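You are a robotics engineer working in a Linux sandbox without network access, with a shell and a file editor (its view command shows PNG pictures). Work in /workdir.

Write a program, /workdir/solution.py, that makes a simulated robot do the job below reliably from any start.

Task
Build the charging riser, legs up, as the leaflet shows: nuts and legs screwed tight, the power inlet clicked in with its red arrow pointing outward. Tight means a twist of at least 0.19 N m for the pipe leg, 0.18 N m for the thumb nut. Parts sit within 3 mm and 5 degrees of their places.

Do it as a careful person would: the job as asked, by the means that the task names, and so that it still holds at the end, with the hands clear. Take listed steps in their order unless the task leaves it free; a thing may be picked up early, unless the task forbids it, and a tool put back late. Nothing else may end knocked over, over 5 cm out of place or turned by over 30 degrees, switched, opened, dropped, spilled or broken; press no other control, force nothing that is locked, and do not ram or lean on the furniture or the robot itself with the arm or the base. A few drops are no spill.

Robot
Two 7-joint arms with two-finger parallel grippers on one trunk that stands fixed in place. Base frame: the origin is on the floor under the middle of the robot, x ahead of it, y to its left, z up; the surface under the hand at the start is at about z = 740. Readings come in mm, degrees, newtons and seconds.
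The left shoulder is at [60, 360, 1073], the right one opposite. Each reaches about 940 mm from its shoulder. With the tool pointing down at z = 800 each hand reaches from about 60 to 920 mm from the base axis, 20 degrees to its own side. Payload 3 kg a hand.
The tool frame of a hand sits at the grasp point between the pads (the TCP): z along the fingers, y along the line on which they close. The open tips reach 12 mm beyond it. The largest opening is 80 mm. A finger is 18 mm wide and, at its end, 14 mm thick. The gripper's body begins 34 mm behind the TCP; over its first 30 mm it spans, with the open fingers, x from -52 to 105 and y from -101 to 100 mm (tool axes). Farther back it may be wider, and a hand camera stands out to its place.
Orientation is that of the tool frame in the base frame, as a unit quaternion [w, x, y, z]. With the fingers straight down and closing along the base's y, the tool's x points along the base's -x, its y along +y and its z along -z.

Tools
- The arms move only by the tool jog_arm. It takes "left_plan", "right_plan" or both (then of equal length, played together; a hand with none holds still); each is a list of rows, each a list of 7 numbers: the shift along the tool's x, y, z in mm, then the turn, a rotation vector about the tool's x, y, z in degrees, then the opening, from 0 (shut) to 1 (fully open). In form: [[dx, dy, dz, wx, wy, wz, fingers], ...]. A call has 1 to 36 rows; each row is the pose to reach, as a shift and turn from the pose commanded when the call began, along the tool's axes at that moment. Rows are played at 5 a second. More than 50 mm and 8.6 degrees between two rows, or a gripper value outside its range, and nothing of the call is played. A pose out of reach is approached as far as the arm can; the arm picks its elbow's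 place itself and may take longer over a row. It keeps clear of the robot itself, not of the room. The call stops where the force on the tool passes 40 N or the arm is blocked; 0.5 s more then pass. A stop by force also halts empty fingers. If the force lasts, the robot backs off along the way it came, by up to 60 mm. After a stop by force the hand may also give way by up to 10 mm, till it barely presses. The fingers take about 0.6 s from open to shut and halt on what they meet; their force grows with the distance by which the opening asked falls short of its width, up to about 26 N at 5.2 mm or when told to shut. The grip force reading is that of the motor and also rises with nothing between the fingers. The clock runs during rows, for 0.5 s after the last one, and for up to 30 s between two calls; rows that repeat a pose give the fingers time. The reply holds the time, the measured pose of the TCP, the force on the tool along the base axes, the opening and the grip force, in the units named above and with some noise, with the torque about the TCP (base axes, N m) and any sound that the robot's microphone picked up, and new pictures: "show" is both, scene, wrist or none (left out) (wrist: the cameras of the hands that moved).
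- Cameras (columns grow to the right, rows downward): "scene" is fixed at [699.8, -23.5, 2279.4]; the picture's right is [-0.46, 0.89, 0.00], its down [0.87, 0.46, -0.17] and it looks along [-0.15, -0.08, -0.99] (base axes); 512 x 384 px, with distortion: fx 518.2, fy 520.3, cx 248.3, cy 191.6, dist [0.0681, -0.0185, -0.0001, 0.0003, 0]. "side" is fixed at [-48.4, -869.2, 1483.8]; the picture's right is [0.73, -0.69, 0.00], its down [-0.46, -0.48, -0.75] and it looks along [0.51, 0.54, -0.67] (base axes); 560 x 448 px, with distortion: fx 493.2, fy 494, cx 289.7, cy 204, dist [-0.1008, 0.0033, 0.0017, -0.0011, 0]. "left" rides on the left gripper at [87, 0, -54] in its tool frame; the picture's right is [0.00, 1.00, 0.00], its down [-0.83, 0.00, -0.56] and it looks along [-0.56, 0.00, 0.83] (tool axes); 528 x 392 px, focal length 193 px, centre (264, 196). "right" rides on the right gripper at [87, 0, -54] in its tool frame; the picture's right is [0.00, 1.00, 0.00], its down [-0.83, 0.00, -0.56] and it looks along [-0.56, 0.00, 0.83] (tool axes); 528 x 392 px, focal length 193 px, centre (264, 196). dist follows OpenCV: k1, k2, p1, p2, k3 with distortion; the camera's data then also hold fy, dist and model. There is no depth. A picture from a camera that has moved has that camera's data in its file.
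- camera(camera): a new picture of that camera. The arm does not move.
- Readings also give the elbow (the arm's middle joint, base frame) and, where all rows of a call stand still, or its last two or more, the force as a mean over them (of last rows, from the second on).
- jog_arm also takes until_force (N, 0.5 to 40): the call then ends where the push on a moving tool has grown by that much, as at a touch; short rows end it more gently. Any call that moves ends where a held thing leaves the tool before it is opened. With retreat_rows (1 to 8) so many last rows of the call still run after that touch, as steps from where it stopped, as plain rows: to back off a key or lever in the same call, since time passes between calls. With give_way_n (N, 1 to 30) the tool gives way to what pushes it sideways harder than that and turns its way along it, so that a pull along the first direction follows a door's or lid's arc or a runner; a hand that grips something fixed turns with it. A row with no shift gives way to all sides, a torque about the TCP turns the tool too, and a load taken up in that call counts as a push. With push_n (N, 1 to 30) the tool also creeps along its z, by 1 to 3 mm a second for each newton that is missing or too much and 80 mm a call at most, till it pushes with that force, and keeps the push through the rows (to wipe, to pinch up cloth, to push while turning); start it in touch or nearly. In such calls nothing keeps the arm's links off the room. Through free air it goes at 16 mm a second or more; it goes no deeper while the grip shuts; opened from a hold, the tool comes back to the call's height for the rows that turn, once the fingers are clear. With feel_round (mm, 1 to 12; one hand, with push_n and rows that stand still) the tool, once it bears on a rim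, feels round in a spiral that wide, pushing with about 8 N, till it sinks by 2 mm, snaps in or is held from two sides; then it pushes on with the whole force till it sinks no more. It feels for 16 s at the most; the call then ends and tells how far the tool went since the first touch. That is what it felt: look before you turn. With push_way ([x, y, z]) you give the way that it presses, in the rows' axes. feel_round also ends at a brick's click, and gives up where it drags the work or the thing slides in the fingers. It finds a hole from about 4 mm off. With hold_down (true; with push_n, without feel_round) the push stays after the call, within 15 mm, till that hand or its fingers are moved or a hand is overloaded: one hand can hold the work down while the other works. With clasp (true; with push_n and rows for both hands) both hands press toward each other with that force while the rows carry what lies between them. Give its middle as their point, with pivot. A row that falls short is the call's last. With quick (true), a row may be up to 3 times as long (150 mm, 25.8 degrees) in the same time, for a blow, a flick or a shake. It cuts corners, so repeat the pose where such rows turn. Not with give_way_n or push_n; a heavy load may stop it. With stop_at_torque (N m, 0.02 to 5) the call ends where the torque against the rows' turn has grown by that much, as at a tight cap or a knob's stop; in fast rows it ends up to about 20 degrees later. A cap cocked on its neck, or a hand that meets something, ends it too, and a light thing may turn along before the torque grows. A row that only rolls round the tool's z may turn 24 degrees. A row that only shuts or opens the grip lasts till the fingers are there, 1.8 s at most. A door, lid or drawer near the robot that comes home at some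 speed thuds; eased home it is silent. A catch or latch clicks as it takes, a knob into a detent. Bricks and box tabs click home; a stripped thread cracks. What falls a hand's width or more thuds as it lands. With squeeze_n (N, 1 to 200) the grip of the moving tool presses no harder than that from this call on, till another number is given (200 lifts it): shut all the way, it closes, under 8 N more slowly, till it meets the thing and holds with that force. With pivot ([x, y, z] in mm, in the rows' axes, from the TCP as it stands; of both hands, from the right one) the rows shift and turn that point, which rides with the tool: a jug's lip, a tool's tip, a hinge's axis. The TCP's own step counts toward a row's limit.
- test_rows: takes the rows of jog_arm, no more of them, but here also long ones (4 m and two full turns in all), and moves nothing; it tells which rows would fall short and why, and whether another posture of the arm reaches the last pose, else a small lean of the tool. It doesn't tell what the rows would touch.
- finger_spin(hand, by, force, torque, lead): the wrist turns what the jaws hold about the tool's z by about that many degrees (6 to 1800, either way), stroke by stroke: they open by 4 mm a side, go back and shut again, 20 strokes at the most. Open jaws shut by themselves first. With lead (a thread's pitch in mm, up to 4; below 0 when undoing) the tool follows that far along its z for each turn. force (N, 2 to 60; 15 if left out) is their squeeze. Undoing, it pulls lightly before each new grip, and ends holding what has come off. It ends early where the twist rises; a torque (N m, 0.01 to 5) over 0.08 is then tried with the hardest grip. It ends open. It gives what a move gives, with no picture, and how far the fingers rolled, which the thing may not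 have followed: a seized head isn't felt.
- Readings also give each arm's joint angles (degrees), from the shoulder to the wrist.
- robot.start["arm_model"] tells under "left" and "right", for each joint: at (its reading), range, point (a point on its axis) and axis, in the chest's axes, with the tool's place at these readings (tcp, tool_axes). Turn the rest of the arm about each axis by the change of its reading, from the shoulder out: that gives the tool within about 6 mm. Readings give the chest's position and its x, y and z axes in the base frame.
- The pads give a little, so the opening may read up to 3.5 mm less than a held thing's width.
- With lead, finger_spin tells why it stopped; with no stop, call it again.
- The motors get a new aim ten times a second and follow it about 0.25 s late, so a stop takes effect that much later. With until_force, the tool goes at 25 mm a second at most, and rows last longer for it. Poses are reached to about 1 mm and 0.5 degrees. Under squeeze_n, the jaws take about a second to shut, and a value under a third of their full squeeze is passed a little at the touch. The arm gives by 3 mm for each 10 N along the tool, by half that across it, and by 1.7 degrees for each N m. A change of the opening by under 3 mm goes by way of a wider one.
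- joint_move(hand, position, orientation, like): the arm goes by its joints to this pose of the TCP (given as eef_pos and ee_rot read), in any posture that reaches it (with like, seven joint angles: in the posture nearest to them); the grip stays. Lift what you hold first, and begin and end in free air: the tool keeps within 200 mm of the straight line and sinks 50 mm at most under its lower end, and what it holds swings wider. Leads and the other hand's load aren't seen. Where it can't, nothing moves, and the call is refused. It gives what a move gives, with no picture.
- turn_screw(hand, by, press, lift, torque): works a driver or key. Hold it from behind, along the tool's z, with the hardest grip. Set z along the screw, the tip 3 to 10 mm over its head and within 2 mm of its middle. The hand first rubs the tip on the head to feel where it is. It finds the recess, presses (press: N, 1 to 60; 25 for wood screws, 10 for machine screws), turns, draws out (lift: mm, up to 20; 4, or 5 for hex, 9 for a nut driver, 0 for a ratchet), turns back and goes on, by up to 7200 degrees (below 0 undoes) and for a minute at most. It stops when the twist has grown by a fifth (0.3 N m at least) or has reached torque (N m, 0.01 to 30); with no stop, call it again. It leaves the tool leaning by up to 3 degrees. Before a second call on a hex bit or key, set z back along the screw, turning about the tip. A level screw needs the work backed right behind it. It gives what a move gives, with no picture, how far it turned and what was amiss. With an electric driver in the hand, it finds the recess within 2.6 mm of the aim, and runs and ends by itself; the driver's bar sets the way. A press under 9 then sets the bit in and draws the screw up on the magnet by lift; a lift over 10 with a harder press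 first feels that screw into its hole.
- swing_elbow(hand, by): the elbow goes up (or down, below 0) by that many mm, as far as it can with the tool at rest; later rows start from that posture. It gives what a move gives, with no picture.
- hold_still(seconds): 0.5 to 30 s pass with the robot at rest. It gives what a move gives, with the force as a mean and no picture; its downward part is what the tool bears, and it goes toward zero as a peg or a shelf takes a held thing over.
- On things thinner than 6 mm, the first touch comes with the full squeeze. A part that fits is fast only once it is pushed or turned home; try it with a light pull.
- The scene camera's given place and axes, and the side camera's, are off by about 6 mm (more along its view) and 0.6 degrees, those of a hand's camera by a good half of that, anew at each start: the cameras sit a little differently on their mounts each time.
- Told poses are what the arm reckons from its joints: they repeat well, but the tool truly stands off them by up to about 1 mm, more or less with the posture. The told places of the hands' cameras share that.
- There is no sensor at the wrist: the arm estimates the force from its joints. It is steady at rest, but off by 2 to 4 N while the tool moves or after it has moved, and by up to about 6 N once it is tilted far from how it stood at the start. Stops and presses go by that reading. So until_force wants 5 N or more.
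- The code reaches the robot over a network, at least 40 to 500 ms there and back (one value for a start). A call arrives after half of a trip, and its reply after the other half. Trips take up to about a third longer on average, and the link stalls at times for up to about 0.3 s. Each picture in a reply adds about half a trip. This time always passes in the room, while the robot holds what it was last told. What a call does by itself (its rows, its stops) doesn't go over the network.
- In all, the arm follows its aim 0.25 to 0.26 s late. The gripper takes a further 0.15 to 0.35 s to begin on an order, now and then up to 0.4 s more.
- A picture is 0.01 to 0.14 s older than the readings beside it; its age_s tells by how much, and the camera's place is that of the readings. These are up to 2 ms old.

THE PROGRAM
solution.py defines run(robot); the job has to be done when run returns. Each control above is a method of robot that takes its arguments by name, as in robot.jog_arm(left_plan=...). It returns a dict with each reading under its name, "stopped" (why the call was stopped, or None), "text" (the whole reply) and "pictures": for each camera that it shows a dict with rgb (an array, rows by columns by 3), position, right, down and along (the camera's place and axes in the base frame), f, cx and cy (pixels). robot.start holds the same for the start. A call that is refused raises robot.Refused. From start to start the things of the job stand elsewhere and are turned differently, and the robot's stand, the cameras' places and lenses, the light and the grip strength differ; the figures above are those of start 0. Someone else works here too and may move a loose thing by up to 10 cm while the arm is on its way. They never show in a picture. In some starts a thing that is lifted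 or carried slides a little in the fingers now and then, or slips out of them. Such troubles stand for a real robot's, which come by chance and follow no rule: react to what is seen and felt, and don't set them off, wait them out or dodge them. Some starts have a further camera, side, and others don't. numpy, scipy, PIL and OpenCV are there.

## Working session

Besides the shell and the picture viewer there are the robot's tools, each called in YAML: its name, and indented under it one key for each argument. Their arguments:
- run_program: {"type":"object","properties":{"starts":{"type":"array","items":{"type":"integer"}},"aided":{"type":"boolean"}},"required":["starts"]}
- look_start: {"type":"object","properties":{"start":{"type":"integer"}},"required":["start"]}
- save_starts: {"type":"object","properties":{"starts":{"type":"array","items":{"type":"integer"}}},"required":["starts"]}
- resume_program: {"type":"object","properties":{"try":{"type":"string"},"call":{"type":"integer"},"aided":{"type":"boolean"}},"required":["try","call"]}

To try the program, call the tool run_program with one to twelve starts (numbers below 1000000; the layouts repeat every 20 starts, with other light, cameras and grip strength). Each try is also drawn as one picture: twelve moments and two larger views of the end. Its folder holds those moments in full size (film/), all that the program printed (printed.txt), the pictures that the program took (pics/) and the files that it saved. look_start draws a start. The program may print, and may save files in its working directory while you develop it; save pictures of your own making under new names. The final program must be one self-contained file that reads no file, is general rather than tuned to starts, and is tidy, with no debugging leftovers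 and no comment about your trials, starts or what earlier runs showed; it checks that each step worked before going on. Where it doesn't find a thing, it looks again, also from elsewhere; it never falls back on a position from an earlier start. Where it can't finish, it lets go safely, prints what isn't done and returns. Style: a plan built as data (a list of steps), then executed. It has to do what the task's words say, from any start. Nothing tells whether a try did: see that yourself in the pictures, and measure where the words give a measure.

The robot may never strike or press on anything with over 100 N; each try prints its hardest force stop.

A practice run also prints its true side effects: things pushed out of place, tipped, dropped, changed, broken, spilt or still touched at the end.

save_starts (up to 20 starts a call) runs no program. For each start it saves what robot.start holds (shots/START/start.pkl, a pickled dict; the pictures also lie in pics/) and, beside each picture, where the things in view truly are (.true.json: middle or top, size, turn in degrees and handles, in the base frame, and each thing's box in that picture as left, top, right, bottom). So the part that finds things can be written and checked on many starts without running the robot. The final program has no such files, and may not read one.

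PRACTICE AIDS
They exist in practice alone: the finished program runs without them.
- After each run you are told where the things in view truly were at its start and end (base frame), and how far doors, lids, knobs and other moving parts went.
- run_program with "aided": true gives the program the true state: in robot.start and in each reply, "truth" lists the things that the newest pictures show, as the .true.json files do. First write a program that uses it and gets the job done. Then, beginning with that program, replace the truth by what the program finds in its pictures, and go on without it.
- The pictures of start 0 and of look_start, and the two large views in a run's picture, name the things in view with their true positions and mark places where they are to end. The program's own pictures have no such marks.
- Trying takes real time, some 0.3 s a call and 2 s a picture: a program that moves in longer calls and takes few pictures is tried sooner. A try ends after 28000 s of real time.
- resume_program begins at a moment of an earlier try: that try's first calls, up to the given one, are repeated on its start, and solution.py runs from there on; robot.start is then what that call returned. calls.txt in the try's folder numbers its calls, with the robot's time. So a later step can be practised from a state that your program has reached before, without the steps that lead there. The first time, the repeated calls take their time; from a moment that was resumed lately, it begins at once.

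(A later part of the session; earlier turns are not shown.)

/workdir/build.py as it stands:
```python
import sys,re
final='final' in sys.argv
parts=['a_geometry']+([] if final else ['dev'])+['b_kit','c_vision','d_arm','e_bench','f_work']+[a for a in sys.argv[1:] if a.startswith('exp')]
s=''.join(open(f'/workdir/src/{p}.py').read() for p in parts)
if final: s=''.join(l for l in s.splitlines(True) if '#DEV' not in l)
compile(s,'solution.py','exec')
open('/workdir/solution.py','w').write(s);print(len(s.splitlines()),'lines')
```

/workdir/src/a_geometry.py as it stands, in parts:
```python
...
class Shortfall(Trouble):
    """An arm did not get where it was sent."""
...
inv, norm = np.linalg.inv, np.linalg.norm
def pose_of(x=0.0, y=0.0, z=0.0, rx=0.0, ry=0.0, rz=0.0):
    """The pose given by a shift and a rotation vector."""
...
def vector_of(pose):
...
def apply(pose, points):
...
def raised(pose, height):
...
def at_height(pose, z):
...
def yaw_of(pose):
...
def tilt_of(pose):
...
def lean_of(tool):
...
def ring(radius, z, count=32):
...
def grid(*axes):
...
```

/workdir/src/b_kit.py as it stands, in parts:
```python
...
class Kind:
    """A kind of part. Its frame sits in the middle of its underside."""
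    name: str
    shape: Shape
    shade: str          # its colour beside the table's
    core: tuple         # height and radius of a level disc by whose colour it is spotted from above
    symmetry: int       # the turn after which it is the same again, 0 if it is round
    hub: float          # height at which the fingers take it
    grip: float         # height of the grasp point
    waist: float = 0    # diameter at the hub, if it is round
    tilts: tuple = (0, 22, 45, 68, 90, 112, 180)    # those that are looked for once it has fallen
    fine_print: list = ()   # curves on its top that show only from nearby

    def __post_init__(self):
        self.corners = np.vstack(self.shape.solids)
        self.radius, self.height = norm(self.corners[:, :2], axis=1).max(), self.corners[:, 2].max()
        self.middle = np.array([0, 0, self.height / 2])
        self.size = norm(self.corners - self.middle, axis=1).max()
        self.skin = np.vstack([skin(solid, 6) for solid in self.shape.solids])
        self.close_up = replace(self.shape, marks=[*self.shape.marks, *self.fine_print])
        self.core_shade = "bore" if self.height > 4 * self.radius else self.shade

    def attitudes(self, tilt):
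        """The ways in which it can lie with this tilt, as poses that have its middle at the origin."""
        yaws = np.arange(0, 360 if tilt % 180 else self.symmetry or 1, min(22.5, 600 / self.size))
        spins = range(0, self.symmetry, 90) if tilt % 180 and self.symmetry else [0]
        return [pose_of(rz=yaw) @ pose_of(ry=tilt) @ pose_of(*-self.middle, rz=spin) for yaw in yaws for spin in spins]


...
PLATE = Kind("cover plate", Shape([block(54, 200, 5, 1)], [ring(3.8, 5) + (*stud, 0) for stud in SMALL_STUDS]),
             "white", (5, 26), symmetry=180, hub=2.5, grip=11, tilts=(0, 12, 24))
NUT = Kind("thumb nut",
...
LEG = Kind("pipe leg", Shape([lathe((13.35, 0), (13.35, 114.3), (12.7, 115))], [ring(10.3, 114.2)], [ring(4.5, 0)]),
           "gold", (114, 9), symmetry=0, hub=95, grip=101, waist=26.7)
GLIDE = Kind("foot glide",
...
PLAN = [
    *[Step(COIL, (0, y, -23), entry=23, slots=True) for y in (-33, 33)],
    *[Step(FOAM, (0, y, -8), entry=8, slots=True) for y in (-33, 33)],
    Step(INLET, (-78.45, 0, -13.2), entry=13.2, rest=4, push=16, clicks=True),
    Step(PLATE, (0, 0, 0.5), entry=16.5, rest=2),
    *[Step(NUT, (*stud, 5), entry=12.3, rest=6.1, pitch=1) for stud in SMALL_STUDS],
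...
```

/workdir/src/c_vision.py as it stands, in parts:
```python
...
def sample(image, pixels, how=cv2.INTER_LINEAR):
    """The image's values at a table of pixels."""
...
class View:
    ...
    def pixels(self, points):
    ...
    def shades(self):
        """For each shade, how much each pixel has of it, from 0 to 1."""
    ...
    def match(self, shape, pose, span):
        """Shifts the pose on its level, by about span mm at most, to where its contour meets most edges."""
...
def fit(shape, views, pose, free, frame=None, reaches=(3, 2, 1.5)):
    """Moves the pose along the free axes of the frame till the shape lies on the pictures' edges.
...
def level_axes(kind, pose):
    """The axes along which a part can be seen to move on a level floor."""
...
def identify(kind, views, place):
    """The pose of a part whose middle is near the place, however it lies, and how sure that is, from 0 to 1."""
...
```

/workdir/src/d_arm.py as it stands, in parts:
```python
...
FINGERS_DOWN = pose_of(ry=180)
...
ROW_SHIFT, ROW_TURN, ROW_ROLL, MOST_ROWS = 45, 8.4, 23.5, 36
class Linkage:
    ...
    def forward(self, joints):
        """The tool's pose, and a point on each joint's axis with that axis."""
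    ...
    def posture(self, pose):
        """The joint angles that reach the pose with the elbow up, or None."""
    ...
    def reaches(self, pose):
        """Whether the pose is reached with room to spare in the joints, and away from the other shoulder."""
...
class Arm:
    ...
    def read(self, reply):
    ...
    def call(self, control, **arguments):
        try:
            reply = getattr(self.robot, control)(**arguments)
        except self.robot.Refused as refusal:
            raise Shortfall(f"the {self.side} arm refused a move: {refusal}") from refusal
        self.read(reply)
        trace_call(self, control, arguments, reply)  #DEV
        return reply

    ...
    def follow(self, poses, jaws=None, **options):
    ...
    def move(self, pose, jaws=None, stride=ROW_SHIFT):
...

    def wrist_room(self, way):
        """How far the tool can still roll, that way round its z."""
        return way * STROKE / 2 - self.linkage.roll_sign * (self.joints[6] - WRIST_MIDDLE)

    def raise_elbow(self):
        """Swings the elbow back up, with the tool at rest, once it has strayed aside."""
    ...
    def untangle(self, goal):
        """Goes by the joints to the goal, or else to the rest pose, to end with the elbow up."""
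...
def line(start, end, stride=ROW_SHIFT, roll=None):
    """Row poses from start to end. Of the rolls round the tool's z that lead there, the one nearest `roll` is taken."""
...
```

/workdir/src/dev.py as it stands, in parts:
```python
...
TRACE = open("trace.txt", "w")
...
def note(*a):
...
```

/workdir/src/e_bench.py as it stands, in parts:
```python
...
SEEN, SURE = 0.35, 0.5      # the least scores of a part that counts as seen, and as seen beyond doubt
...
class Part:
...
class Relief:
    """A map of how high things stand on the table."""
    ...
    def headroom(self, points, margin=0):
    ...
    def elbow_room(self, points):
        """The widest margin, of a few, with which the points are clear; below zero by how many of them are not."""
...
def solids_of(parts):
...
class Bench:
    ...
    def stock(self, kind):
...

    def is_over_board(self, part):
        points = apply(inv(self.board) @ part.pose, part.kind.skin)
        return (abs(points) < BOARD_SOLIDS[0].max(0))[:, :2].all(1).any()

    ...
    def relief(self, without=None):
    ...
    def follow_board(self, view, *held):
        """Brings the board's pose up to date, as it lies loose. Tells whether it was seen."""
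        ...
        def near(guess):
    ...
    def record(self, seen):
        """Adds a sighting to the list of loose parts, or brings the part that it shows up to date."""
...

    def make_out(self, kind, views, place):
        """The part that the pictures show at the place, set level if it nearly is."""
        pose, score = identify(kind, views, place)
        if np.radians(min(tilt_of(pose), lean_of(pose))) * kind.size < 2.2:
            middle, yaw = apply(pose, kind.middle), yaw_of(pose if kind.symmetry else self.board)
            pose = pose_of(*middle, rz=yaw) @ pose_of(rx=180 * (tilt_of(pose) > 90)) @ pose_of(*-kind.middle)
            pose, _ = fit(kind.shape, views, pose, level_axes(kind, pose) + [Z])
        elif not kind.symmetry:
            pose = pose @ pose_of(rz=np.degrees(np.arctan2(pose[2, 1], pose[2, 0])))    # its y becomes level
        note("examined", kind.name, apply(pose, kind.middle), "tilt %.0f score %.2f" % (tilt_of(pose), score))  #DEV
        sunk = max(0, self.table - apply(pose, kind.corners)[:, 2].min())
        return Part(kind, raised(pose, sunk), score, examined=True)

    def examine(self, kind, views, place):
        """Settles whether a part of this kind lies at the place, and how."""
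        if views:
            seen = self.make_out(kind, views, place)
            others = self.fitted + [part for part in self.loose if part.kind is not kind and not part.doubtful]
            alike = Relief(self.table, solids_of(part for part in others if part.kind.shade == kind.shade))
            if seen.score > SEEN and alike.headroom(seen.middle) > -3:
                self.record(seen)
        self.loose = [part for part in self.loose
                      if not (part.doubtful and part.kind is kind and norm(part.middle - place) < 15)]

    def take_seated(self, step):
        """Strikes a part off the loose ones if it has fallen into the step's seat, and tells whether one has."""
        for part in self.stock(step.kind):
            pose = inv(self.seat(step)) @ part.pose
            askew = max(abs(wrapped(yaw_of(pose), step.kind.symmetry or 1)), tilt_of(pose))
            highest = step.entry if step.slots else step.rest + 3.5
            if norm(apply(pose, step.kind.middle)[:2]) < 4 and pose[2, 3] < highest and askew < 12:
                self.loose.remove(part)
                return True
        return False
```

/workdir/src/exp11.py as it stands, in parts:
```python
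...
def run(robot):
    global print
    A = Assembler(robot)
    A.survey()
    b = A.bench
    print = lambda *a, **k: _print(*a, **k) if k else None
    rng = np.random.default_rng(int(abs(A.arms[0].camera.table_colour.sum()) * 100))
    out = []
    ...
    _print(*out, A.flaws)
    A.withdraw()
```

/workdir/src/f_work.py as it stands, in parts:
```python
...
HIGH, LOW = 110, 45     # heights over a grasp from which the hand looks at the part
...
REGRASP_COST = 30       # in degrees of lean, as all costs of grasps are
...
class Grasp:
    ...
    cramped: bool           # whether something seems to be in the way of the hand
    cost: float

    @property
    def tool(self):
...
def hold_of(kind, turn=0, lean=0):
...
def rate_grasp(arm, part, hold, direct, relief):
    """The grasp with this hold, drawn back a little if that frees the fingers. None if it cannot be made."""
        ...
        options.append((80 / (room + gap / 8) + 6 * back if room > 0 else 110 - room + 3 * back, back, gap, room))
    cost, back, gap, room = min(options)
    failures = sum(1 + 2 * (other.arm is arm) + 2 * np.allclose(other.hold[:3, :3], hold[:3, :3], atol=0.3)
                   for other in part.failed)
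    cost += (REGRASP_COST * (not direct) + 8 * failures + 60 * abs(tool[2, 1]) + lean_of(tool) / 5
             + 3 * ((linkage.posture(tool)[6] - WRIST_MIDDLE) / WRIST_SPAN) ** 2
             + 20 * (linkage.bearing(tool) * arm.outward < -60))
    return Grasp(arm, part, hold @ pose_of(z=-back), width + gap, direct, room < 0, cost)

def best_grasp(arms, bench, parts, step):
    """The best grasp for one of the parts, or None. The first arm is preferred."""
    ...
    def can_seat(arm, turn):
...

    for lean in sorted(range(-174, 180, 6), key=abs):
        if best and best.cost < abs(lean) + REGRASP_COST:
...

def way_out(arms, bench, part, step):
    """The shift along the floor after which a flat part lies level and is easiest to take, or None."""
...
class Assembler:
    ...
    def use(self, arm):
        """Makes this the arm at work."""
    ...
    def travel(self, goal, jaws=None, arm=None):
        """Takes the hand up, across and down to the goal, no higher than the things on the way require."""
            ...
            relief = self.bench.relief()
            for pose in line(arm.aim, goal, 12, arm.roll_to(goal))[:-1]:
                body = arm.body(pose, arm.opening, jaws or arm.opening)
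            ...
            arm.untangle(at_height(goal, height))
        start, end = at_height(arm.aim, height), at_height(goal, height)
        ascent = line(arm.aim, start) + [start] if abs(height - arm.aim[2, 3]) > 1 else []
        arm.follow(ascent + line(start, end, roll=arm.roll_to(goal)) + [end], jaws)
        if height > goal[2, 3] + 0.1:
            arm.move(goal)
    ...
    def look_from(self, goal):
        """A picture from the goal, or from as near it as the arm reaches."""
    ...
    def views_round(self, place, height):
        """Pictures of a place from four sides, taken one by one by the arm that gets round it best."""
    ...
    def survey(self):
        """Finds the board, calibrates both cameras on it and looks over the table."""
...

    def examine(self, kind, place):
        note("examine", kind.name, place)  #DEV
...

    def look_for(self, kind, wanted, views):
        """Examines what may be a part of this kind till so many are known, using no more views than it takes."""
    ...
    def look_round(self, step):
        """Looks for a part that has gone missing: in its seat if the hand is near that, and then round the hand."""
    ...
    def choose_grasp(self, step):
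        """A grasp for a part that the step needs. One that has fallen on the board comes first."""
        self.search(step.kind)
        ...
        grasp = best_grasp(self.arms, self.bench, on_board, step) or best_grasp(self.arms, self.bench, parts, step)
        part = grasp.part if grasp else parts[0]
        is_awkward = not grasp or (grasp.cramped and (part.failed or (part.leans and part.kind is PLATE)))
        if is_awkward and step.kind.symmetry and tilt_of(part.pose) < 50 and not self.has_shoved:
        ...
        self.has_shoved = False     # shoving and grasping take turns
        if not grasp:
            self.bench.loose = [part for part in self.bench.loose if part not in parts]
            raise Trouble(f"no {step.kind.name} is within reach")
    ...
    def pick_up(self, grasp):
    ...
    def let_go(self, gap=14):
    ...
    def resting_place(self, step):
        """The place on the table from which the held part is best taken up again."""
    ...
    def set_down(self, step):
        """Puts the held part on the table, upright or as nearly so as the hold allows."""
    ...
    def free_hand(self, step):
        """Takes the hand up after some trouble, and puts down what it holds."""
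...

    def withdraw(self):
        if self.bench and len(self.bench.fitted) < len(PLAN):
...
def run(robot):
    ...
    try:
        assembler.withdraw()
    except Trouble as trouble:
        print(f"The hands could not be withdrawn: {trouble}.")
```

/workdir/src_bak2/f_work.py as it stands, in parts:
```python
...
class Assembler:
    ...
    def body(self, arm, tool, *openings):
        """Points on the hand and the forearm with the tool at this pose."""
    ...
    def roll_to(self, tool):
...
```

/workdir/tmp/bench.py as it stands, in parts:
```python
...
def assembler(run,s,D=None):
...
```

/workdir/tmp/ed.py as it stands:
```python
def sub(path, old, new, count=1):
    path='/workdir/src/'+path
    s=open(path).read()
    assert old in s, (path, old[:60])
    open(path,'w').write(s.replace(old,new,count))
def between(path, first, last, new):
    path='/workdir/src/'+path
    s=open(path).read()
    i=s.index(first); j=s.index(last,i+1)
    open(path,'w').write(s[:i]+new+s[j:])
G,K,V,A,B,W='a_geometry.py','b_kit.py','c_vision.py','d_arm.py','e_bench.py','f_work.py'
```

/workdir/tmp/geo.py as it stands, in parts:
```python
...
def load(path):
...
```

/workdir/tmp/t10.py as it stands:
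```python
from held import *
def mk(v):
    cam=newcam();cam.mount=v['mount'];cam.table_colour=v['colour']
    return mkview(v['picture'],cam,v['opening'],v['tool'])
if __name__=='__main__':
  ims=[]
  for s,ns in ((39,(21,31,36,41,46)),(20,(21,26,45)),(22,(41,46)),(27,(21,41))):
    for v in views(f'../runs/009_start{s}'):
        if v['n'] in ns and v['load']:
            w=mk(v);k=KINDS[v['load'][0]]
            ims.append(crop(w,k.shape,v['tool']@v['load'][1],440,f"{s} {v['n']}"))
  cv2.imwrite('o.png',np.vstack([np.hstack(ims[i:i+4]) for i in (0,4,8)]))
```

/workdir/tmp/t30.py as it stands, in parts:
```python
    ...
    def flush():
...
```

```bash
cd /workdir/tmp && python - <<'E'
from ed import *
# route
sub(A,'''    def wrist_room(self, way):''','''    def route(self, goal, stride=ROW_SHIFT):
        """Row poses to the goal. If the wrist swings far aside, they pass the posture midway, lest it fold over."""
        first, last, stops = self.usual_joints, self.linkage.posture(goal), [self.aim, goal]
        if abs(last - first)[4] > 60:
            stops.insert(1, self.linkage.forward((first + last) / 2)[0])
        roll = self.roll_to(goal) / (len(stops) - 1)
        return [pose for start, end in zip(stops, stops[1:]) for pose in line(start, end, stride, roll)]

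    def wrist_room(self, way):''')
sub(W,'line(arm.aim, goal, 12, arm.roll_to(goal))[:-1]','arm.route(goal, 12)[:-1]')
sub(W,'''        start, end = at_height(arm.aim, height), at_height(goal, height)
''','''        start = at_height(arm.aim, height)
''')
sub(W,'''        arm.follow(ascent + line(start, end, roll=arm.roll_to(goal)) + [end], jaws)
''','''        arm.follow(ascent + [at_height(pose, height) for pose in arm.route(goal) + [goal]], jaws)
''')
sub(A,'''            raise Shortfall(f"the {self.side} arm refused''','''            note("REFUSED", control, refusal)  #DEV
            raise Shortfall(f"the {self.side} arm refused''')
# spare hubs
sub(K,'''    fine_print: list''','''    spare_hubs: list = ()   # shifts from the hub to where else it can be taken
    fine_print: list''')
sub(K,'grip=11, tilts=(0, 12, 24))','grip=11, tilts=(0, 12, 24), spare_hubs=[(0, -28, 0), (0, 28, 0)])')
sub(K,'grip=101, waist=26.7)','grip=101, waist=26.7, spare_hubs=grid(0, 0, range(-75, 0, 19)))')
between(W,'    for lean in sorted(range(-174','def way_out','''    def handicap(lean, shift):
        return abs(lean) + norm(shift)

    ways = itertools.product(range(-174, 180, 6), [(0, 0, 0), *kind.spare_hubs])
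    for lean, shift in sorted(ways, key=lambda way: handicap(*way)):
        if best and best.cost < handicap(lean, shift) + REGRASP_COST:
            break
        for arm, part, turn in itertools.product(arms, parts, turns):
            sits_true = not lean and (tilt_of(part.pose) < 1 or kind is PLATE)
            direct = sits_true and can_seat(arm, turn if kind.symmetry else 0)
            grasp = rate_grasp(arm, part, pose_of(*shift) @ hold_of(kind, turn, lean), direct, reliefs[part])
            if grasp:
                grasp.cost += handicap(lean, shift) + 3 * (arm is not arms[0]) + norm((part.pose - seat)[:2, 3]) / 200
                best = grasp if not best or grasp.cost < best.cost else best
    return best


''')
sub(W,'''2 * np.allclose(other.hold[:3, :3], hold[:3, :3], atol=0.3)
''','''2 * np.allclose(other.hold, hold, atol=(0.3, 0.3, 0.3, 10))
''')
sub(W,'''    cost, back, gap, room = min(options)
''','''    cost, back, gap, room = min(options)
    depth = max(0, -relief.headroom(linkage.body(tool)))
''')
sub(W,'''    cost += (REGRASP_COST * (not direct) + 8 * failures''','''    cost += (REGRASP_COST * (not direct) + depth + 8 * failures''')
sub(W,'direct, room < 0, cost)','direct, room < 0, depth > 20, cost)')
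sub(W,'''    cost: float

''','''    blocked: bool           # whether something surely is
    cost: float

''')
# examine
between(B,'    def make_out','    def take_seated','''    def make_out(self, kind, views, place):
        """The loose part that the pictures show at the place, set level if it nearly is, or None."""
        pose, score = identify(kind, views, place)
        if np.radians(min(tilt_of(pose), lean_of(pose))) * kind.size < 2.2:
            middle, yaw = apply(pose, kind.middle), yaw_of(pose if kind.symmetry else self.board)
            pose = pose_of(*middle, rz=yaw) @ pose_of(rx=180 * (tilt_of(pose) > 90)) @ pose_of(*-kind.middle)
            pose, _ = fit(kind.shape, views, pose, level_axes(kind, pose) + [Z])
        elif not kind.symmetry:
            pose = pose @ pose_of(rz=np.degrees(np.arctan2(pose[2, 1], pose[2, 0])))    # its y becomes level
        note("examined", kind.name, apply(pose, kind.middle), "tilt %.0f score %.2f" % (tilt_of(pose), score))  #DEV
        sunk = max(0, self.table - apply(pose, kind.corners)[:, 2].min())
        seen = Part(kind, raised(pose, sunk), score, examined=True)
        others = self.fitted + [part for part in self.loose if part.kind is not kind and not part.doubtful]
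        alike = Relief(self.table, solids_of(part for part in others if part.kind.shade == kind.shade))
        return seen if score > (SEEN if kind is PLATE else 0.24) and alike.headroom(seen.middle) > -3 else None

    def drop_doubts(self, kind, place):
        self.loose = [part for part in self.loose
                      if not (part.doubtful and part.kind is kind and norm(part.middle - place) < 15)]

    def in_the_way(self, points):
        """The loose parts that these points come too near."""
        return [part for part in self.loose
                if not part.doubtful and Relief(self.table, solids_of([part])).headroom(points, 2) < 0]

''')
sub(B,'''    def is_over_board''','''    def next_step(self, kind):
        return next(step for step in PLAN[len(self.fitted):] + PLAN if step.kind is kind)

    def is_over_board''')
between(W,'    def examine','    def look_for','''    def hollowness(self, pose):
        """Looks into the end of a lying leg that this pose takes for its top, and tells how much of it is dark."""
        end, yaw = apply(pose, 2 * LEG.middle), np.degrees(np.arctan2(-pose[1, 2], -pose[0, 2]))
        tools = [pose_of(*end + (0, 0, LOW), rz=yaw + turn) @ FINGERS_DOWN for turn in (0, 35, -35)]
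        view = self.look_from(next(filter(self.arm.linkage.reaches, tools), tools[0]))
        note("hollow", end, sample(view.shades["bore"], view.pixels(apply(pose, [ring(7.5, LEG.height)]))).mean(), view.match(LEG.shape, pose, 2)[0], vector_of(pose))  #DEV
        return sample(view.shades["bore"], view.pixels(apply(pose, [ring(7.5, LEG.height)]))).mean()

    def examine(self, kind, place):
        """Settles whether a part of this kind lies at the place, and how."""
        note("examine", kind.name, place)  #DEV
        bench, views = self.bench, list(self.views_round(place, LOW + max(kind.height, kind.size)))
        if seen := views and bench.make_out(kind, views, place):
            if bench.is_over_board(seen):
                bench.follow_board(views[0], seen)
            if kind is LEG and abs(tilt_of(seen.pose) - 90) < 45:
                seen.pose = max(seen.pose, seen.pose @ pose_of(z=kind.height, ry=180), key=self.hollowness)
            bench.record(seen)
        bench.drop_doubts(kind, place)

''')
E
grep -n "set_down\|resting_place\|free_hand" ../src/f_work.py; python -c "import numpy;print(numpy.__version__)"
```

```text
135:def resting_places(arms, bench, step):
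497:    def resting_place(self, step):
500:        for place in itertools.islice(resting_places(self.arms, self.bench, step), 30):
507:    def set_down(self, step):
509:        arm, place = self.arm, self.resting_place(step)
686:            self.set_down(step)
689:    def free_hand(self, step):
697:            self.set_down(step)
704:                    self.free_hand(step)
723:            self.free_hand(PLAN[len(self.bench.fitted)])
2.3.5
```

```bash
cd /workdir/tmp && python - <<'E'
from ed import *
sub(W,'''def way_out(''','''def clearing_grasp(arms, bench, grasp):
    """A grasp with which a part that is in the way of this grasp can be put aside, or None."""
    for part in bench.in_the_way(grasp.arm.linkage.body(grasp.tool, grasp.opening)):
        other = part is not grasp.part and best_grasp(arms, bench, [part], bench.next_step(part.kind))
        if other and not other.cramped:
            return replace(other, direct=False)
    return None


def way_out(''')
sub(W,'''        """A grasp for a part that the step needs. One that has fallen on the board comes first."""''','''        """A grasp for a part that the step needs, first for one that lies on the board, or for one in its way."""''')
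sub(W,'''        part = grasp.part if grasp else parts[0]
''','''        if clearing := grasp and grasp.cramped and clearing_grasp(self.arms, self.bench, grasp):
            note("clearing", clearing.part.kind.name, clearing.part.middle, clearing.cost, grasp.cost)  #DEV
            return clearing
        part = grasp.part if grasp else parts[0]
''')
sub(W,'''        if not grasp:
            self.bench.loose''','''        if not grasp or grasp.blocked:
            self.bench.loose''')
sub(W,'''    def set_down(self, step):''','''    def set_down(self):''')
sub(W,'''        arm, place = self.arm, self.resting_place(step)
''','''        arm, step = self.arm, self.bench.next_step(self.arm.load.kind)
        place = self.resting_place(step)
''')
sub(W,'self.set_down(step)','self.set_down()',9)
sub(W,'def free_hand(self, step)','def free_hand(self)')
sub(W,'self.free_hand(step)','self.free_hand()')
between(W,'    def withdraw','\n\ndef run','''    def withdraw(self, troubled):
        """Takes the hands, empty, to their rest, and tells whether that has worked."""
        for attempt in range(4):
            with contextlib.suppress(Trouble):
                if troubled or attempt:
                    self.free_hand()
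                self.use(None)
                return True
        return False
''')
s=open('../src/f_work.py').read()
i=s.index('    try:\n        assembler.withdraw()')
open('../src/f_work.py','w').write(s[:i]+'''    if not assembler.withdraw(troubled=done < len(PLAN)):
        print("The hands could not be withdrawn.")
''')
sub('exp11.py','A.withdraw()','A.withdraw(True)')
E
cat > ../src/exp12.py <<'E'


def fold_test(A):
    arm = next(a for a in A.arms if a.side == "left")
    A.use(arm)
    L = arm.linkage
    a = L.forward(np.array([30, 25, -18, 135, -88, 36, -30.]))[0]
    b = L.forward(np.array([-60, 32, 43, 117, -163, -22, -210.]))[0]
    for k in range(2):
        try:
            A.travel(at_height(a, 990))
            arm.follow(line(arm.aim, at_height(b, 990)))
            arm.move(raised(arm.aim, 60))
        except Trouble as t:
            note("T", t)
        arm.raise_elbow()
        arm.untangle(at_height(a if k else arm.rest, 1050))
        note("after untangle", arm.joints)
        if abs(arm.joints[4]) > 120:
            for name, pose, like in (("here", arm.pose, True), ("rest nolike", arm.rest, False), ("up", pose_of(*arm.pose[:3, 3] + (0, 0, 60)) @ FINGERS_DOWN, True), ("far", pose_of(700, 400, 1100) @ FINGERS_DOWN, True)):
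                x, y, z, w = Rotation.from_matrix(pose[:3, :3]).as_quat().tolist()
                try:
                    note("try", name)
                    kw = dict(like=L.posture(pose).tolist()) if like else {}
                    arm.call("joint_move", hand=arm.side, position=pose[:3, 3].tolist(), orientation=[w, x, y, z], **kw)
                    arm.aim = arm.pose
                    if abs(arm.joints[4]) < 120: break
                except Exception as t:
                    note("T", t)
        if abs(arm.joints[4]) > 120:
            first, last = arm.joints.copy(), L.posture(arm.rest)
            n = int(abs(last - first).max() / 4)
            poses = [L.forward(first + (last - first) * i / n)[0] for i in range(n + 1)]
            note("by rows", [int(p[2, 3]) for p in poses])
            try:
                arm.follow(poses)
            except Trouble as t:
                note("T", t)
            note("after rows", arm.joints)

def run(robot):
    A = Assembler(robot)
    A.survey()
    b = A.bench
    step = PLAN[12]
    rng = np.random.default_rng(int(abs(A.arms[0].camera.table_colour.sum()) * 100))
    try:
        g = best_grasp(A.arms, b, b.stock(LEG), step)
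        for k in range(2):
            note("STEP", k, "leg")
            A.pick_up(g)
            arm = A.arm
            place = b.board @ pose_of(0, 20, 2) if k else A.resting_place(step)
            for _ in range(50):
                tool = pose_of(*place[:3, 3] + (0, 0, 8), rz=rng.uniform(0, 360)) @ pose_of(ry=25) @ pose_of(rz=rng.choice([0, 180])) @ hold_of(LEG)
                if arm.linkage.reaches(tool) and b.relief().elbow_room(arm.linkage.body(tool, 50)) > 8: break
            A.travel(tool)
            A.let_go(30)
            A.look_round(step)
            part = b.stock(LEG)[-1]
            g = best_grasp(A.arms, b, [part], step)
            note("grasp", g.hold[:3, 3], lean_of(g.hold), g.cost)
            if k == 0:
                g.part.failed += [g] * 3
                g = best_grasp(A.arms, b, [part], step)
                note("grasp", g.hold[:3, 3], lean_of(g.hold), g.cost)
            A.pick_up(g)
            A.set_down()
            part = b.stock(LEG)[-1]
            print(k, round(tilt_of(part.pose)), end="; ")
            g = best_grasp(A.arms, b, [part], step)
    except Exception as e:
        import traceback; traceback.print_exc(file=TRACE); TRACE.flush()
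        print("EXC", e)
        A.free_hand()
    note("STEP", 2, "fold")
    fold_test(A)
E
cd .. && python build.py exp12 && python tmp/lint.py long; cd tmp; python bench.py 025:37 025:40 025:33
```

```text
1888 lines
unused resumed
unused time
long 126 380 extra = [l.replace("the commanded pose now lies on the row's
long 127 182 args = {("n" if k.endswith("plan") else k): (len(v) if k.end
long 129 363 print(NCALL[0], reply["time_s"], arm.side[0], control[:3], "
long 135 271 pickle.dump(dict(n=NCALL[1], call=NCALL[0], why=why, side=ar
long 141 1469 robot.start["arm_model"] = {'left': {'at': [29.81, -5.07, 4.
long 508 217 note("identify", *["t%.0f %.1f %.2f;" % (tilt_of(s[1]), s[0]
long 1362 178 note("parts", *[f"\n   {p.kind.name} {vector_of(p.pose)[[0, 
long 1373 172 note("hollow", end, sample(view.shades["bore"], view.pixels(
long 1479 227 note("grasp", step.kind.name, grasp.arm.side, vector_of(gras
long 1522 138 note("gripped", vector_of(arm.load.pose @ grasp.hold), round
long 1547 257 note("load", vector_of(inv(arm.pose) @ turned @ inv(arm.load
long 1577 134 note("set down", vector_of(target), "tilt", round(tilt_of(ta
long 1619 166 note("touch gap", round(self.gap(step), 1), "rest", step.res
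long 1720 188 note("seated?", vector_of(inv(seat) @ pose)[[0, 1, 5]], roun
long 1831 221 for name, pose, like in (("here", arm.pose, True), ("rest no
long 1866 148 tool = pose_of(*place[:3, 3] + (0, 0, 8), rz=rng.uniform(0, 
37 doubts [] [2, 2, 1, 1, 2, 4, 4, 4]
     l:6 r:9 r:6 r:10 r:6 r:5 l:9 l*L30/30b5:106>(652,500,t3,f0) l:5 l:4 l:4 l:4 l:4 l:6 l:6 l:4 l:4 l:6 l:7 l*L6/6:41>(764,500,t0,f0) l:5 l*L30/30:86>(764,500,t0,f0) l:5 18.8s
40 doubts [('pipe leg', 0.47)] [2, 2, 1, 1, 2, 4, 4, 4]
     r:9 r*L24/24:64>(364,-652,t0,f0) r:6 r:5 r:6 r:6 r:5 l:9 l:9 r:7 r:4 r:4 r:6 r:6 l:9 l:4 l:5 r:8 l:8 l:5 r:32 7.0s
33 doubts [] [2, 2, 1, 1, 2, 4, 4, 4]
     r:8 r:6 r:5 r*L6/6:43>(780,-428,t0,f1) r:5 r*L12/12:52>(780,-364,t0,f0) r:5 r:5 r:5 l*L18/18:70>(460,244,t0,f1) l:4 r:7 r:4 l:7 l:4 l*:36>(460,212,t0,f0) r:8 l:9 l:4 l:4 r:8 l:8 l:5 l*L6/6:42>(476,228,t0,f0) l:4 16.2s
```

```bash
cd /workdir/tmp && python - <<'E'
from ed import *
sub(W,'relief.headroom(linkage.body(tool)))','relief.headroom(linkage.body(tool) - back * tool[:3, 2]))')
E
cd .. && python build.py exp12; ls runs/*/views.pkl | tr '\n' ' ' | sed 's/runs.//g; s/.views.pkl//g'; df -h /workdir | tail -1
```

```text
1888 lines
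009_start20 009_start21 009_start22 009_start23 009_start24 009_start27 009_start35 009_start39 010_start20 011_start21 011_start23 011_start25 011_start26 011_start27 011_start28 011_start29 011_start31 011_start35 011_start39 012_start35 012_start39 013_start21 013_start23 013_start24 013_start27 013_start30 013_start32 013_start33 013_start36 013_start38 013_start39 014_start30 015_start30 016_start30 017_start30 018_start42 018_start45 018_start48 019_start40 019_start41 019_start43 019_start44 019_start46 019_start47 019_start49 019_start50 020_start51 020_start54 020_start55 020_start57 020_start59 020_start61 020_start63 020_start64 020_start66 020_start67 020_start69 020_start70 021_start69 022_start66 023_start52 023_start53 023_start54 023_start56 023_start58 023_start60 023_start62 023_start65 023_start68 023_start77 023_start83 023_start87 024_start20 024_start21 024_start22 024_start23 024_start24 024_start25 024_start26 024_start27 024_start28 024_start29 024_start30 024_start31 025_start29 025_start32 025_start33 025_start34 025_start35 025_start36 025_start37 025_start38 025_start39 025_start40 025_start41 025_start65 /dev/vda        252G   13G   69G  16% /
```

run_program:
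  starts: [32,36,65,40]
  aided: true

```text
start 32: the program ran to its end; ended at 362 s after 174 calls; force stops 0; side effects: none; picture: runs/026_start32/film.png
truly, at the start (base frame, mm): leg flange middle [406.0, 145.0, 750.0], turned 87.0 degrees; foot glide middle [431.0, 277.0, 754.0], turned -48.0 degrees; leg flange middle [426.0, 39.0, 750.0], turned -96.0 degrees; foot glide middle [595.0, 231.0, 754.0], turned 117.0 degrees; leg flange middle [414.0, -70.0, 750.0], turned -96.0 degrees; foot glide middle [493.0, 249.0, 754.0], turned 24.0 degrees; leg flange middle [388.0, -179.0, 750.0], turned 134.0 degrees; foot glide middle [626.0, 431.0, 754.0], turned -12.0 degrees; charging coil unit middle [387.0, -325.0, 747.0], turned -53.0 degrees; foam pad middle [622.0, -437.0, 744.0], turned -119.0 degrees; charging coil unit middle [483.0, -496.0, 747.0], turned 77.0 degrees; foam pad middle [758.0, -398.0, 744.0], turned 173.0 degrees; cover plate middle [560.0, -335.0, 754.0], turned -6.0 degrees; pipe leg middle [479.0, 378.0, 817.0], turned -96.0 degrees; pipe leg middle [556.0, 369.0, 817.0], turned -96.0 degrees; pipe leg middle [634.0, 361.0, 817.0], turned -96.0 degrees
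truly, at the end (base frame, mm): leg flange middle [406.0, 145.0, 750.0], turned 87.0 degrees; foot glide middle [431.0, 277.0, 754.0], turned -48.0 degrees; leg flange middle [426.0, 39.0, 750.0], turned -96.0 degrees; foot glide middle [595.0, 231.0, 754.0], turned 117.0 degrees; leg flange middle [414.0, -70.0, 750.0], turned -96.0 degrees; foot glide middle [493.0, 249.0, 754.0], turned 24.0 degrees; leg flange middle [388.0, -179.0, 750.0], turned 134.0 degrees; foot glide middle [626.0, 431.0, 754.0], turned -12.0 degrees; charging coil unit middle [387.0, -325.0, 747.0], turned -53.0 degrees; foam pad middle [622.0, -437.0, 744.0], turned -119.0 degrees; charging coil unit middle [483.0, -496.0, 747.0], turned 77.0 degrees; foam pad middle [758.0, -398.0, 744.0], turned 173.0 degrees; cover plate middle [560.0, -335.0, 754.0], turned -6.0 degrees; pipe leg middle [479.0, 378.0, 817.0], turned -96.0 degrees; pipe leg middle [556.0, 369.0, 817.0], turned -96.0 degrees; pipe leg middle [556.0, 451.0, 797.0], turned -49.0 degrees
0 0; 1 0;

start 36: the program ran to its end; ended at 429 s after 186 calls; force stops 0; side effects: none; picture: runs/026_start36/film.png
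truly, at the start (base frame, mm): leg flange middle [381.0, 158.0, 750.0], turned -97.0 degrees; foot glide middle [468.0, 249.0, 754.0], turned 30.0 degrees; leg flange middle [368.0, 35.0, 750.0], turned -93.0 degrees; foot glide middle [452.0, 439.0, 754.0], turned -34.0 degrees; leg flange middle [364.0, -70.0, 750.0], turned -96.0 degrees; foot glide middle [523.0, 238.0, 754.0], turned -77.0 degrees; leg flange middle [325.0, -174.0, 750.0], turned -35.0 degrees; foot glide middle [765.0, 284.0, 754.0], turned -44.0 degrees; charging coil unit middle [345.0, -351.0, 747.0], turned -87.0 degrees; foam pad middle [333.0, -455.0, 744.0], turned 152.0 degrees; charging coil unit middle [426.0, -491.0, 747.0], turned -133.0 degrees; foam pad middle [655.0, -342.0, 744.0], turned 93.0 degrees; cover plate middle [510.0, -335.0, 754.0], turned -6.0 degrees; pipe leg middle [428.0, 378.0, 817.0], turned -96.0 degrees; pipe leg middle [506.0, 370.0, 817.0], turned -96.0 degrees; pipe leg middle [584.0, 362.0, 817.0], turned -96.0 degrees
truly, at the end (base frame, mm): leg flange middle [381.0, 158.0, 750.0], turned -97.0 degrees; foot glide middle [468.0, 249.0, 754.0], turned 30.0 degrees; leg flange middle [368.0, 35.0, 750.0], turned -93.0 degrees; foot glide middle [452.0, 439.0, 754.0], turned -34.0 degrees; leg flange middle [364.0, -70.0, 750.0], turned -96.0 degrees; foot glide middle [523.0, 238.0, 754.0], turned -77.0 degrees; leg flange middle [325.0, -174.0, 750.0], turned -35.0 degrees; foot glide middle [765.0, 284.0, 754.0], turned -44.0 degrees; charging coil unit middle [345.0, -351.0, 747.0], turned -87.0 degrees; foam pad middle [333.0, -455.0, 744.0], turned 152.0 degrees; charging coil unit middle [426.0, -491.0, 747.0], turned -133.0 degrees;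 foam pad middle [655.0, -342.0, 744.0], turned 93.0 degrees; cover plate middle [510.0, -335.0, 754.0], turned -6.0 degrees; pipe leg middle [428.0, 378.0, 817.0], turned -96.0 degrees; pipe leg middle [506.0, 370.0, 817.0], turned -96.0 degrees; pipe leg middle [492.0, -429.0, 797.0], turned -132.0 degrees
0 91; 1 0;

start 65: the program ran to its end; ended at 349 s after 180 calls; force stops 0; side effects: none; picture: runs/026_start65/film.png
truly, at the start (base frame, mm): leg flange middle [431.0, 155.0, 750.0], turned -100.0 degrees; foot glide middle [551.0, 231.0, 754.0], turned -82.0 degrees; leg flange middle [412.0, 53.0, 750.0], turned -97.0 degrees; foot glide middle [412.0, 331.0, 754.0], turned -151.0 degrees; leg flange middle [399.0, -52.0, 750.0], turned 166.0 degrees; foot glide middle [633.0, 506.0, 754.0], turned -93.0 degrees; leg flange middle [391.0, -230.0, 750.0], turned -97.0 degrees; foot glide middle [714.0, 453.0, 754.0], turned 38.0 degrees; charging coil unit middle [361.0, -381.0, 747.0], turned 28.0 degrees; foam pad middle [732.0, -347.0, 744.0], turned 94.0 degrees; charging coil unit middle [779.0, -439.0, 747.0], turned 46.0 degrees; foam pad middle [446.0, -393.0, 744.0], turned 150.0 degrees; cover plate middle [560.0, -335.0, 754.0], turned -6.0 degrees; pipe leg middle [478.0, 378.0, 817.0], turned -96.0 degrees; pipe leg middle [556.0, 370.0, 817.0], turned -96.0 degrees; pipe leg middle [634.0, 362.0, 817.0], turned -96.0 degrees
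truly, at the end (base frame, mm): leg flange middle [431.0, 155.0, 750.0], turned -100.0 degrees; foot glide middle [551.0, 231.0, 754.0], turned -82.0 degrees; leg flange middle [412.0, 53.0, 750.0], turned -97.0 degrees; foot glide middle [412.0, 331.0, 754.0], turned -151.0 degrees; leg flange middle [399.0, -52.0, 750.0], turned 166.0 degrees; foot glide middle [633.0, 506.0, 754.0], turned -93.0 degrees; leg flange middle [391.0, -230.0, 750.0], turned -97.0 degrees; foot glide middle [714.0, 453.0, 754.0], turned 38.0 degrees; charging coil unit middle [361.0, -381.0, 747.0], turned 28.0 degrees; foam pad middle [732.0, -347.0, 744.0], turned 94.0 degrees; charging coil unit middle [779.0, -439.0, 747.0], turned 46.0 degrees; foam pad middle [446.0, -393.0, 744.0], turned 150.0 degrees; cover plate middle [560.0, -335.0, 754.0], turned -6.0 degrees; pipe leg middle [478.0, 378.0, 817.0], turned -96.0 degrees; pipe leg middle [556.0, 370.0, 817.0], turned -96.0 degrees; pipe leg middle [634.0, 362.0, 817.0], turned -96.0 degrees
0 0; 1 0;

start 40: the program ran to its end; ended at 327 s after 170 calls; force stops 0; side effects: none; picture: runs/026_start40/film.png
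truly, at the start (base frame, mm): leg flange middle [374.0, 35.0, 750.0], turned -93.0 degrees; foot glide middle [388.0, 147.0, 754.0], turned 138.0 degrees; leg flange middle [372.0, -72.0, 750.0], turned -102.0 degrees; foot glide middle [360.0, 218.0, 754.0], turned -178.0 degrees; leg flange middle [365.0, -170.0, 750.0], turned -96.0 degrees; foot glide middle [569.0, 132.0, 754.0], turned 32.0 degrees; leg flange middle [426.0, -558.0, 750.0], turned 90.0 degrees; foot glide middle [611.0, 388.0, 754.0], turned 45.0 degrees; charging coil unit middle [332.0, -377.0, 747.0], turned 48.0 degrees; foam pad middle [735.0, -553.0, 744.0], turned -144.0 degrees; charging coil unit middle [351.0, -655.0, 747.0], turned -153.0 degrees; foam pad middle [518.0, -631.0, 744.0], turned 137.0 degrees; cover plate middle [510.0, -435.0, 754.0], turned -6.0 degrees; pipe leg middle [429.0, 278.0, 817.0], turned -96.0 degrees; pipe leg middle [506.0, 270.0, 817.0], turned -96.0 degrees; pipe leg middle [584.0, 262.0, 817.0], turned -96.0 degrees
truly, at the end (base frame, mm): leg flange middle [374.0, 35.0, 750.0], turned -93.0 degrees; foot glide middle [388.0, 147.0, 754.0], turned 138.0 degrees; leg flange middle [372.0, -72.0, 750.0], turned -102.0 degrees; foot glide middle [360.0, 218.0, 754.0], turned -178.0 degrees; leg flange middle [365.0, -170.0, 750.0], turned -96.0 degrees; foot glide middle [569.0, 132.0, 754.0], turned 32.0 degrees; leg flange middle [425.0, -559.0, 750.0], turned 90.0 degrees; foot glide middle [611.0, 388.0, 754.0], turned 45.0 degrees; charging coil unit middle [332.0, -377.0, 747.0], turned 48.0 degrees; foam pad middle [735.0, -553.0, 744.0], turned -144.0 degrees; charging coil unit middle [351.0, -655.0, 747.0], turned -153.0 degrees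; foam pad middle [518.0, -631.0, 744.0], turned 137.0 degrees; cover plate middle [510.0, -435.0, 754.0], turned -6.0 degrees; pipe leg middle [429.0, 278.0, 817.0], turned -96.0 degrees; pipe leg middle [460.0, 148.0, 797.0], turned -179.0 degrees; thumb nut middle [439.0, 395.0, 748.0], turned 129.0 degrees
0 0; 1 0;
```

```bash
cd /workdir; for s in 32 36 65 40; do echo == $s; grep -B1 "hollow\|## grasp\|set down" runs/026_start$s/trace.txt | grep "view\|hollow\|grasp\|set down" | awk '/ view/{printf "%s ", $3; next} {print}' | sed 's/  */ /g' | cut -c1-80; done; awk '/STEP 2/{f=1} f' runs/026_start32/trace.txt | cut -c1-260
```

```text
== 32
26 ## hollow [658.26 507.47 754.18] 1.0 0.8243978 [ 556.5 453.9 754.02 -111.69 -
27 ## hollow [556.5 453.9 754.02] 0.73447055 0.5965965 [ 658.26 507.47 754.18 11
## grasp [ 4.01 -0. 99.46] 42.0 88.83920176336323
## grasp [ 5.2 0. 98. ] 59.999999999999986 176.95727314731087
## set down [556. 452. 740.67 -0. 0. 20. ] tilt 0 lean 60
44 ## hollow [589.11 5.37 783.73] 0.04563728 0.6203203 [ 502.22 -69.97 783.67 -1
45 ## hollow [502.22 -69.97 783.67] 0.96837866 0.82005775 [ 589.11 5.37 783.73 1
## grasp [-4.01 0. 99.46] 42.0 86.21825817086258
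## set down [556. 452. 740.67 -0. -0. -60. ] tilt 0 lean 42
== 36
26 ## hollow [718.37 329.93 754.7 ] 0.7125719 0.77674675 [715.17 214.98 754.25 -
27 ## hollow [715.17 214.98 754.25] 0.47582024 0.65613145 [718.37 329.93 754.7 7
## grasp [ 5.87 0. 21.25] 77.99999999999999 195.73571343877143
## grasp [ 5.87 -0. 21.25] 78.0 269.4926543678823
## set down [748. 244. 754.08 14.16 -80.11 16.54] tilt 81 lean 3
36 ## hollow [640.53 203.28 754.24] 0.9998573 0.69378585 [748.33 243.33 755.4 16
37 ## hollow [748.33 243.33 755.4 ] 0.71883565 0.6348774 [640.53 203.28 754.24 -
46 ## hollow [487.75 -30.08 783.43] 0.75983167 0.8264415 [595.84 -69.33 784.02 -
47 ## hollow [595.84 -69.33 784.02] 0.0008621276 0.6586994 [487.75 -30.08 783.43
## grasp [ 4.01 -0. 99.46] 42.0 88.93737697182624
## set down [ 492. -428. 740.9 -0. 0. -120. ] tilt 0 lean 42
== 65
26 ## hollow [738.37 161.38 753.38] 1.0 0.83268976 [846.64 200.15 753.63 15.48 -
27 ## hollow [846.64 200.15 753.63] 0.85227793 0.76539564 [738.37 161.38 753.38 
## grasp [ 5.71 -0. 96.85] 72.0 112.33278503431322
## grasp [ 4.85 -0. 80.53] 54.0 189.3195000479887
## set down [764. 212. 740.04 -0. -0. 100. ] tilt 0 lean 54
44 ## hollow [651.8 -76.94 781.3 ] 0.6172432 0.80825424 [572.32 6.17 782.21 100.
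45 ## hollow [572.32 6.17 782.21] 0.015008573 0.71529555 [651.8 -76.94 781.3 -99
## grasp [ 4.46 -0. 99.01] 48.00000000000003 95.13136754109908
## set down [ 380. -140. 740.04 0. 0. -60. ] tilt 0 lean 48
== 40
26 ## hollow [ 525.38 -488.37 753.54] 0.6278969 0.5961161 [ 410.56 -482.09 754.5
27 ## hollow [ 410.56 -482.09 754.5 ] 1.0 0.79234916 [ 525.38 -488.37 753.54 -12
## grasp [-10.57 2.83 96.15] 83.99999999999999 176.59474088017203
## grasp [-10.57 2.83 78.15] 83.99999999999999 266.5708167713036
## set down [ 524. -540. 741.59 7.01 1.86 -119.87] tilt 6 lean 78
44 ## hollow [ 437.42 -100.26 805.53] 0.92929053 0.76525015 [542.3 -96.25 758.54
45 ## hollow [542.3 -96.25 758.54] 0.2047612 0.5862899 [ 437.42 -100.26 805.53 -
## grasp [ 1.85 -0. 100.71] 18.0 65.18270474608394
## set down [460. 148. 740.2 -0. -0. 60. ] tilt 0 lean 18
## STEP 2 fold
163 336.3 l jog n=31 561.9 326.7 989.3 y-126.4 t47.4 F 0 2 -3 tw0.11 o79.9 j 20 -4 -7 142 -71 47 -59
164 340.9 l jog n=20 559.6 426.8 989.8 y14.6 t32.2 F 2 -2 0 tw0.11 o79.9 j 53 -16 -63 148 29 19 -28
165 342.1 l jog n=3 559.7 427.9 1050.0 y14.5 t32.4 F -1 2 -1 tw0.20 o79.9 j 38 -21 -49 146 17 26 -16
166 343.2 l swi by=300 559.6 427.5 1049.9 y14.5 t32.4 F -1 2 1 tw0.18 o79.9 j 31 -18 -41 145 24 27 -21 left hand out of reach, approached as far as the arm can: row 1
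167 344.2 l jog n=2 559.6 427.7 1050.0 y14.5 t32.4 F -1 2 1 tw0.19 o79.9 j 31 -18 -41 145 24 27 -21
168 346.8 l joi  399.9 590.2 1050.3 y0.0 t0.3 F 2 -1 -1 tw0.29 o79.9 j -33 -23 -1 146 0 57 -34
## after untangle [-33.3 -22.6  -0.9 145.5  -0.1  57.  -34.1]
169 351.0 l jog n=18 562.3 326.8 1048.6 y-126.7 t47.3 F 0 -2 -1 tw0.01 o79.9 j -14 -12 27 141 -59 46 -71
170 352.2 l jog n=3 562.0 327.3 988.2 y-126.6 t47.3 F -1 0 -1 tw0.07 o79.9 j -15 -4 28 142 -68 45 -60
171 356.8 l jog n=20 559.7 427.6 989.2 y14.7 t31.9 F 0 -1 0 tw0.10 o79.9 j 11 -7 -20 145 49 26 -42
172 358.0 l jog n=3 558.9 427.2 1048.6 y14.6 t31.9 F 0 0 -2 tw0.12 o79.9 j 4 -14 -14 144 37 32 -30
173 359.0 l jog n=2 559.0 427.3 1048.5 y14.4 t31.8 F -1 0 -1 tw0.10 o79.9 j 4 -14 -15 144 37 32 -30
174 362.2 l joi  562.2 327.5 1049.9 y-125.9 t47.4 F 0 1 -2 tw0.10 o79.9 j 13 -10 1 140 -63 50 -68
## after untangle [ 13.4 -10.3   0.8 140.4 -63.1  50.2 -68.4]
```

```bash
cd /workdir/tmp && python around.py 026:32:26:658,507,754:25 026:32:27:556,454,754:25 026:36:26:718,330,754:25 026:36:27:715,215,754:25 026:36:36:640,203,754:25 026:36:37:748,243,755:25 026:65:26:738,161,754:25 026:65:27:847,200,754:25 026:65:44:652,-77,781:25 026:65:45:572,6,782:25 026:40:26:525,-488,754:25 026:40:27:410,-482,754:25; grep -h "REFUSED\|after" ../runs/026_*/trace.txt
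```

```text
## after untangle [-33.3 -22.6  -0.9 145.5  -0.1  57.  -34.1]
## after untangle [ 13.4 -10.3   0.8 140.4 -63.1  50.2 -68.4]
## after untangle [-33.3 -22.3  -0.6 145.2  -0.4  57.3 -33.7]
## after untangle [ 10.9 -10.2   3.1 140.3 -62.6  49.9 -69.1]
## after untangle [-33.3 -22.5  -0.9 145.4  -0.2  56.9 -34. ]
## after untangle [ 13.1 -10.2   1.1 140.3 -63.   50.4 -68.8]
## after untangle [-33.4 -22.7  -0.7 145.6  -0.3  57.  -34. ]
## after untangle [ 12.1 -10.3   1.9 140.4 -62.5  49.9 -69.1]
```

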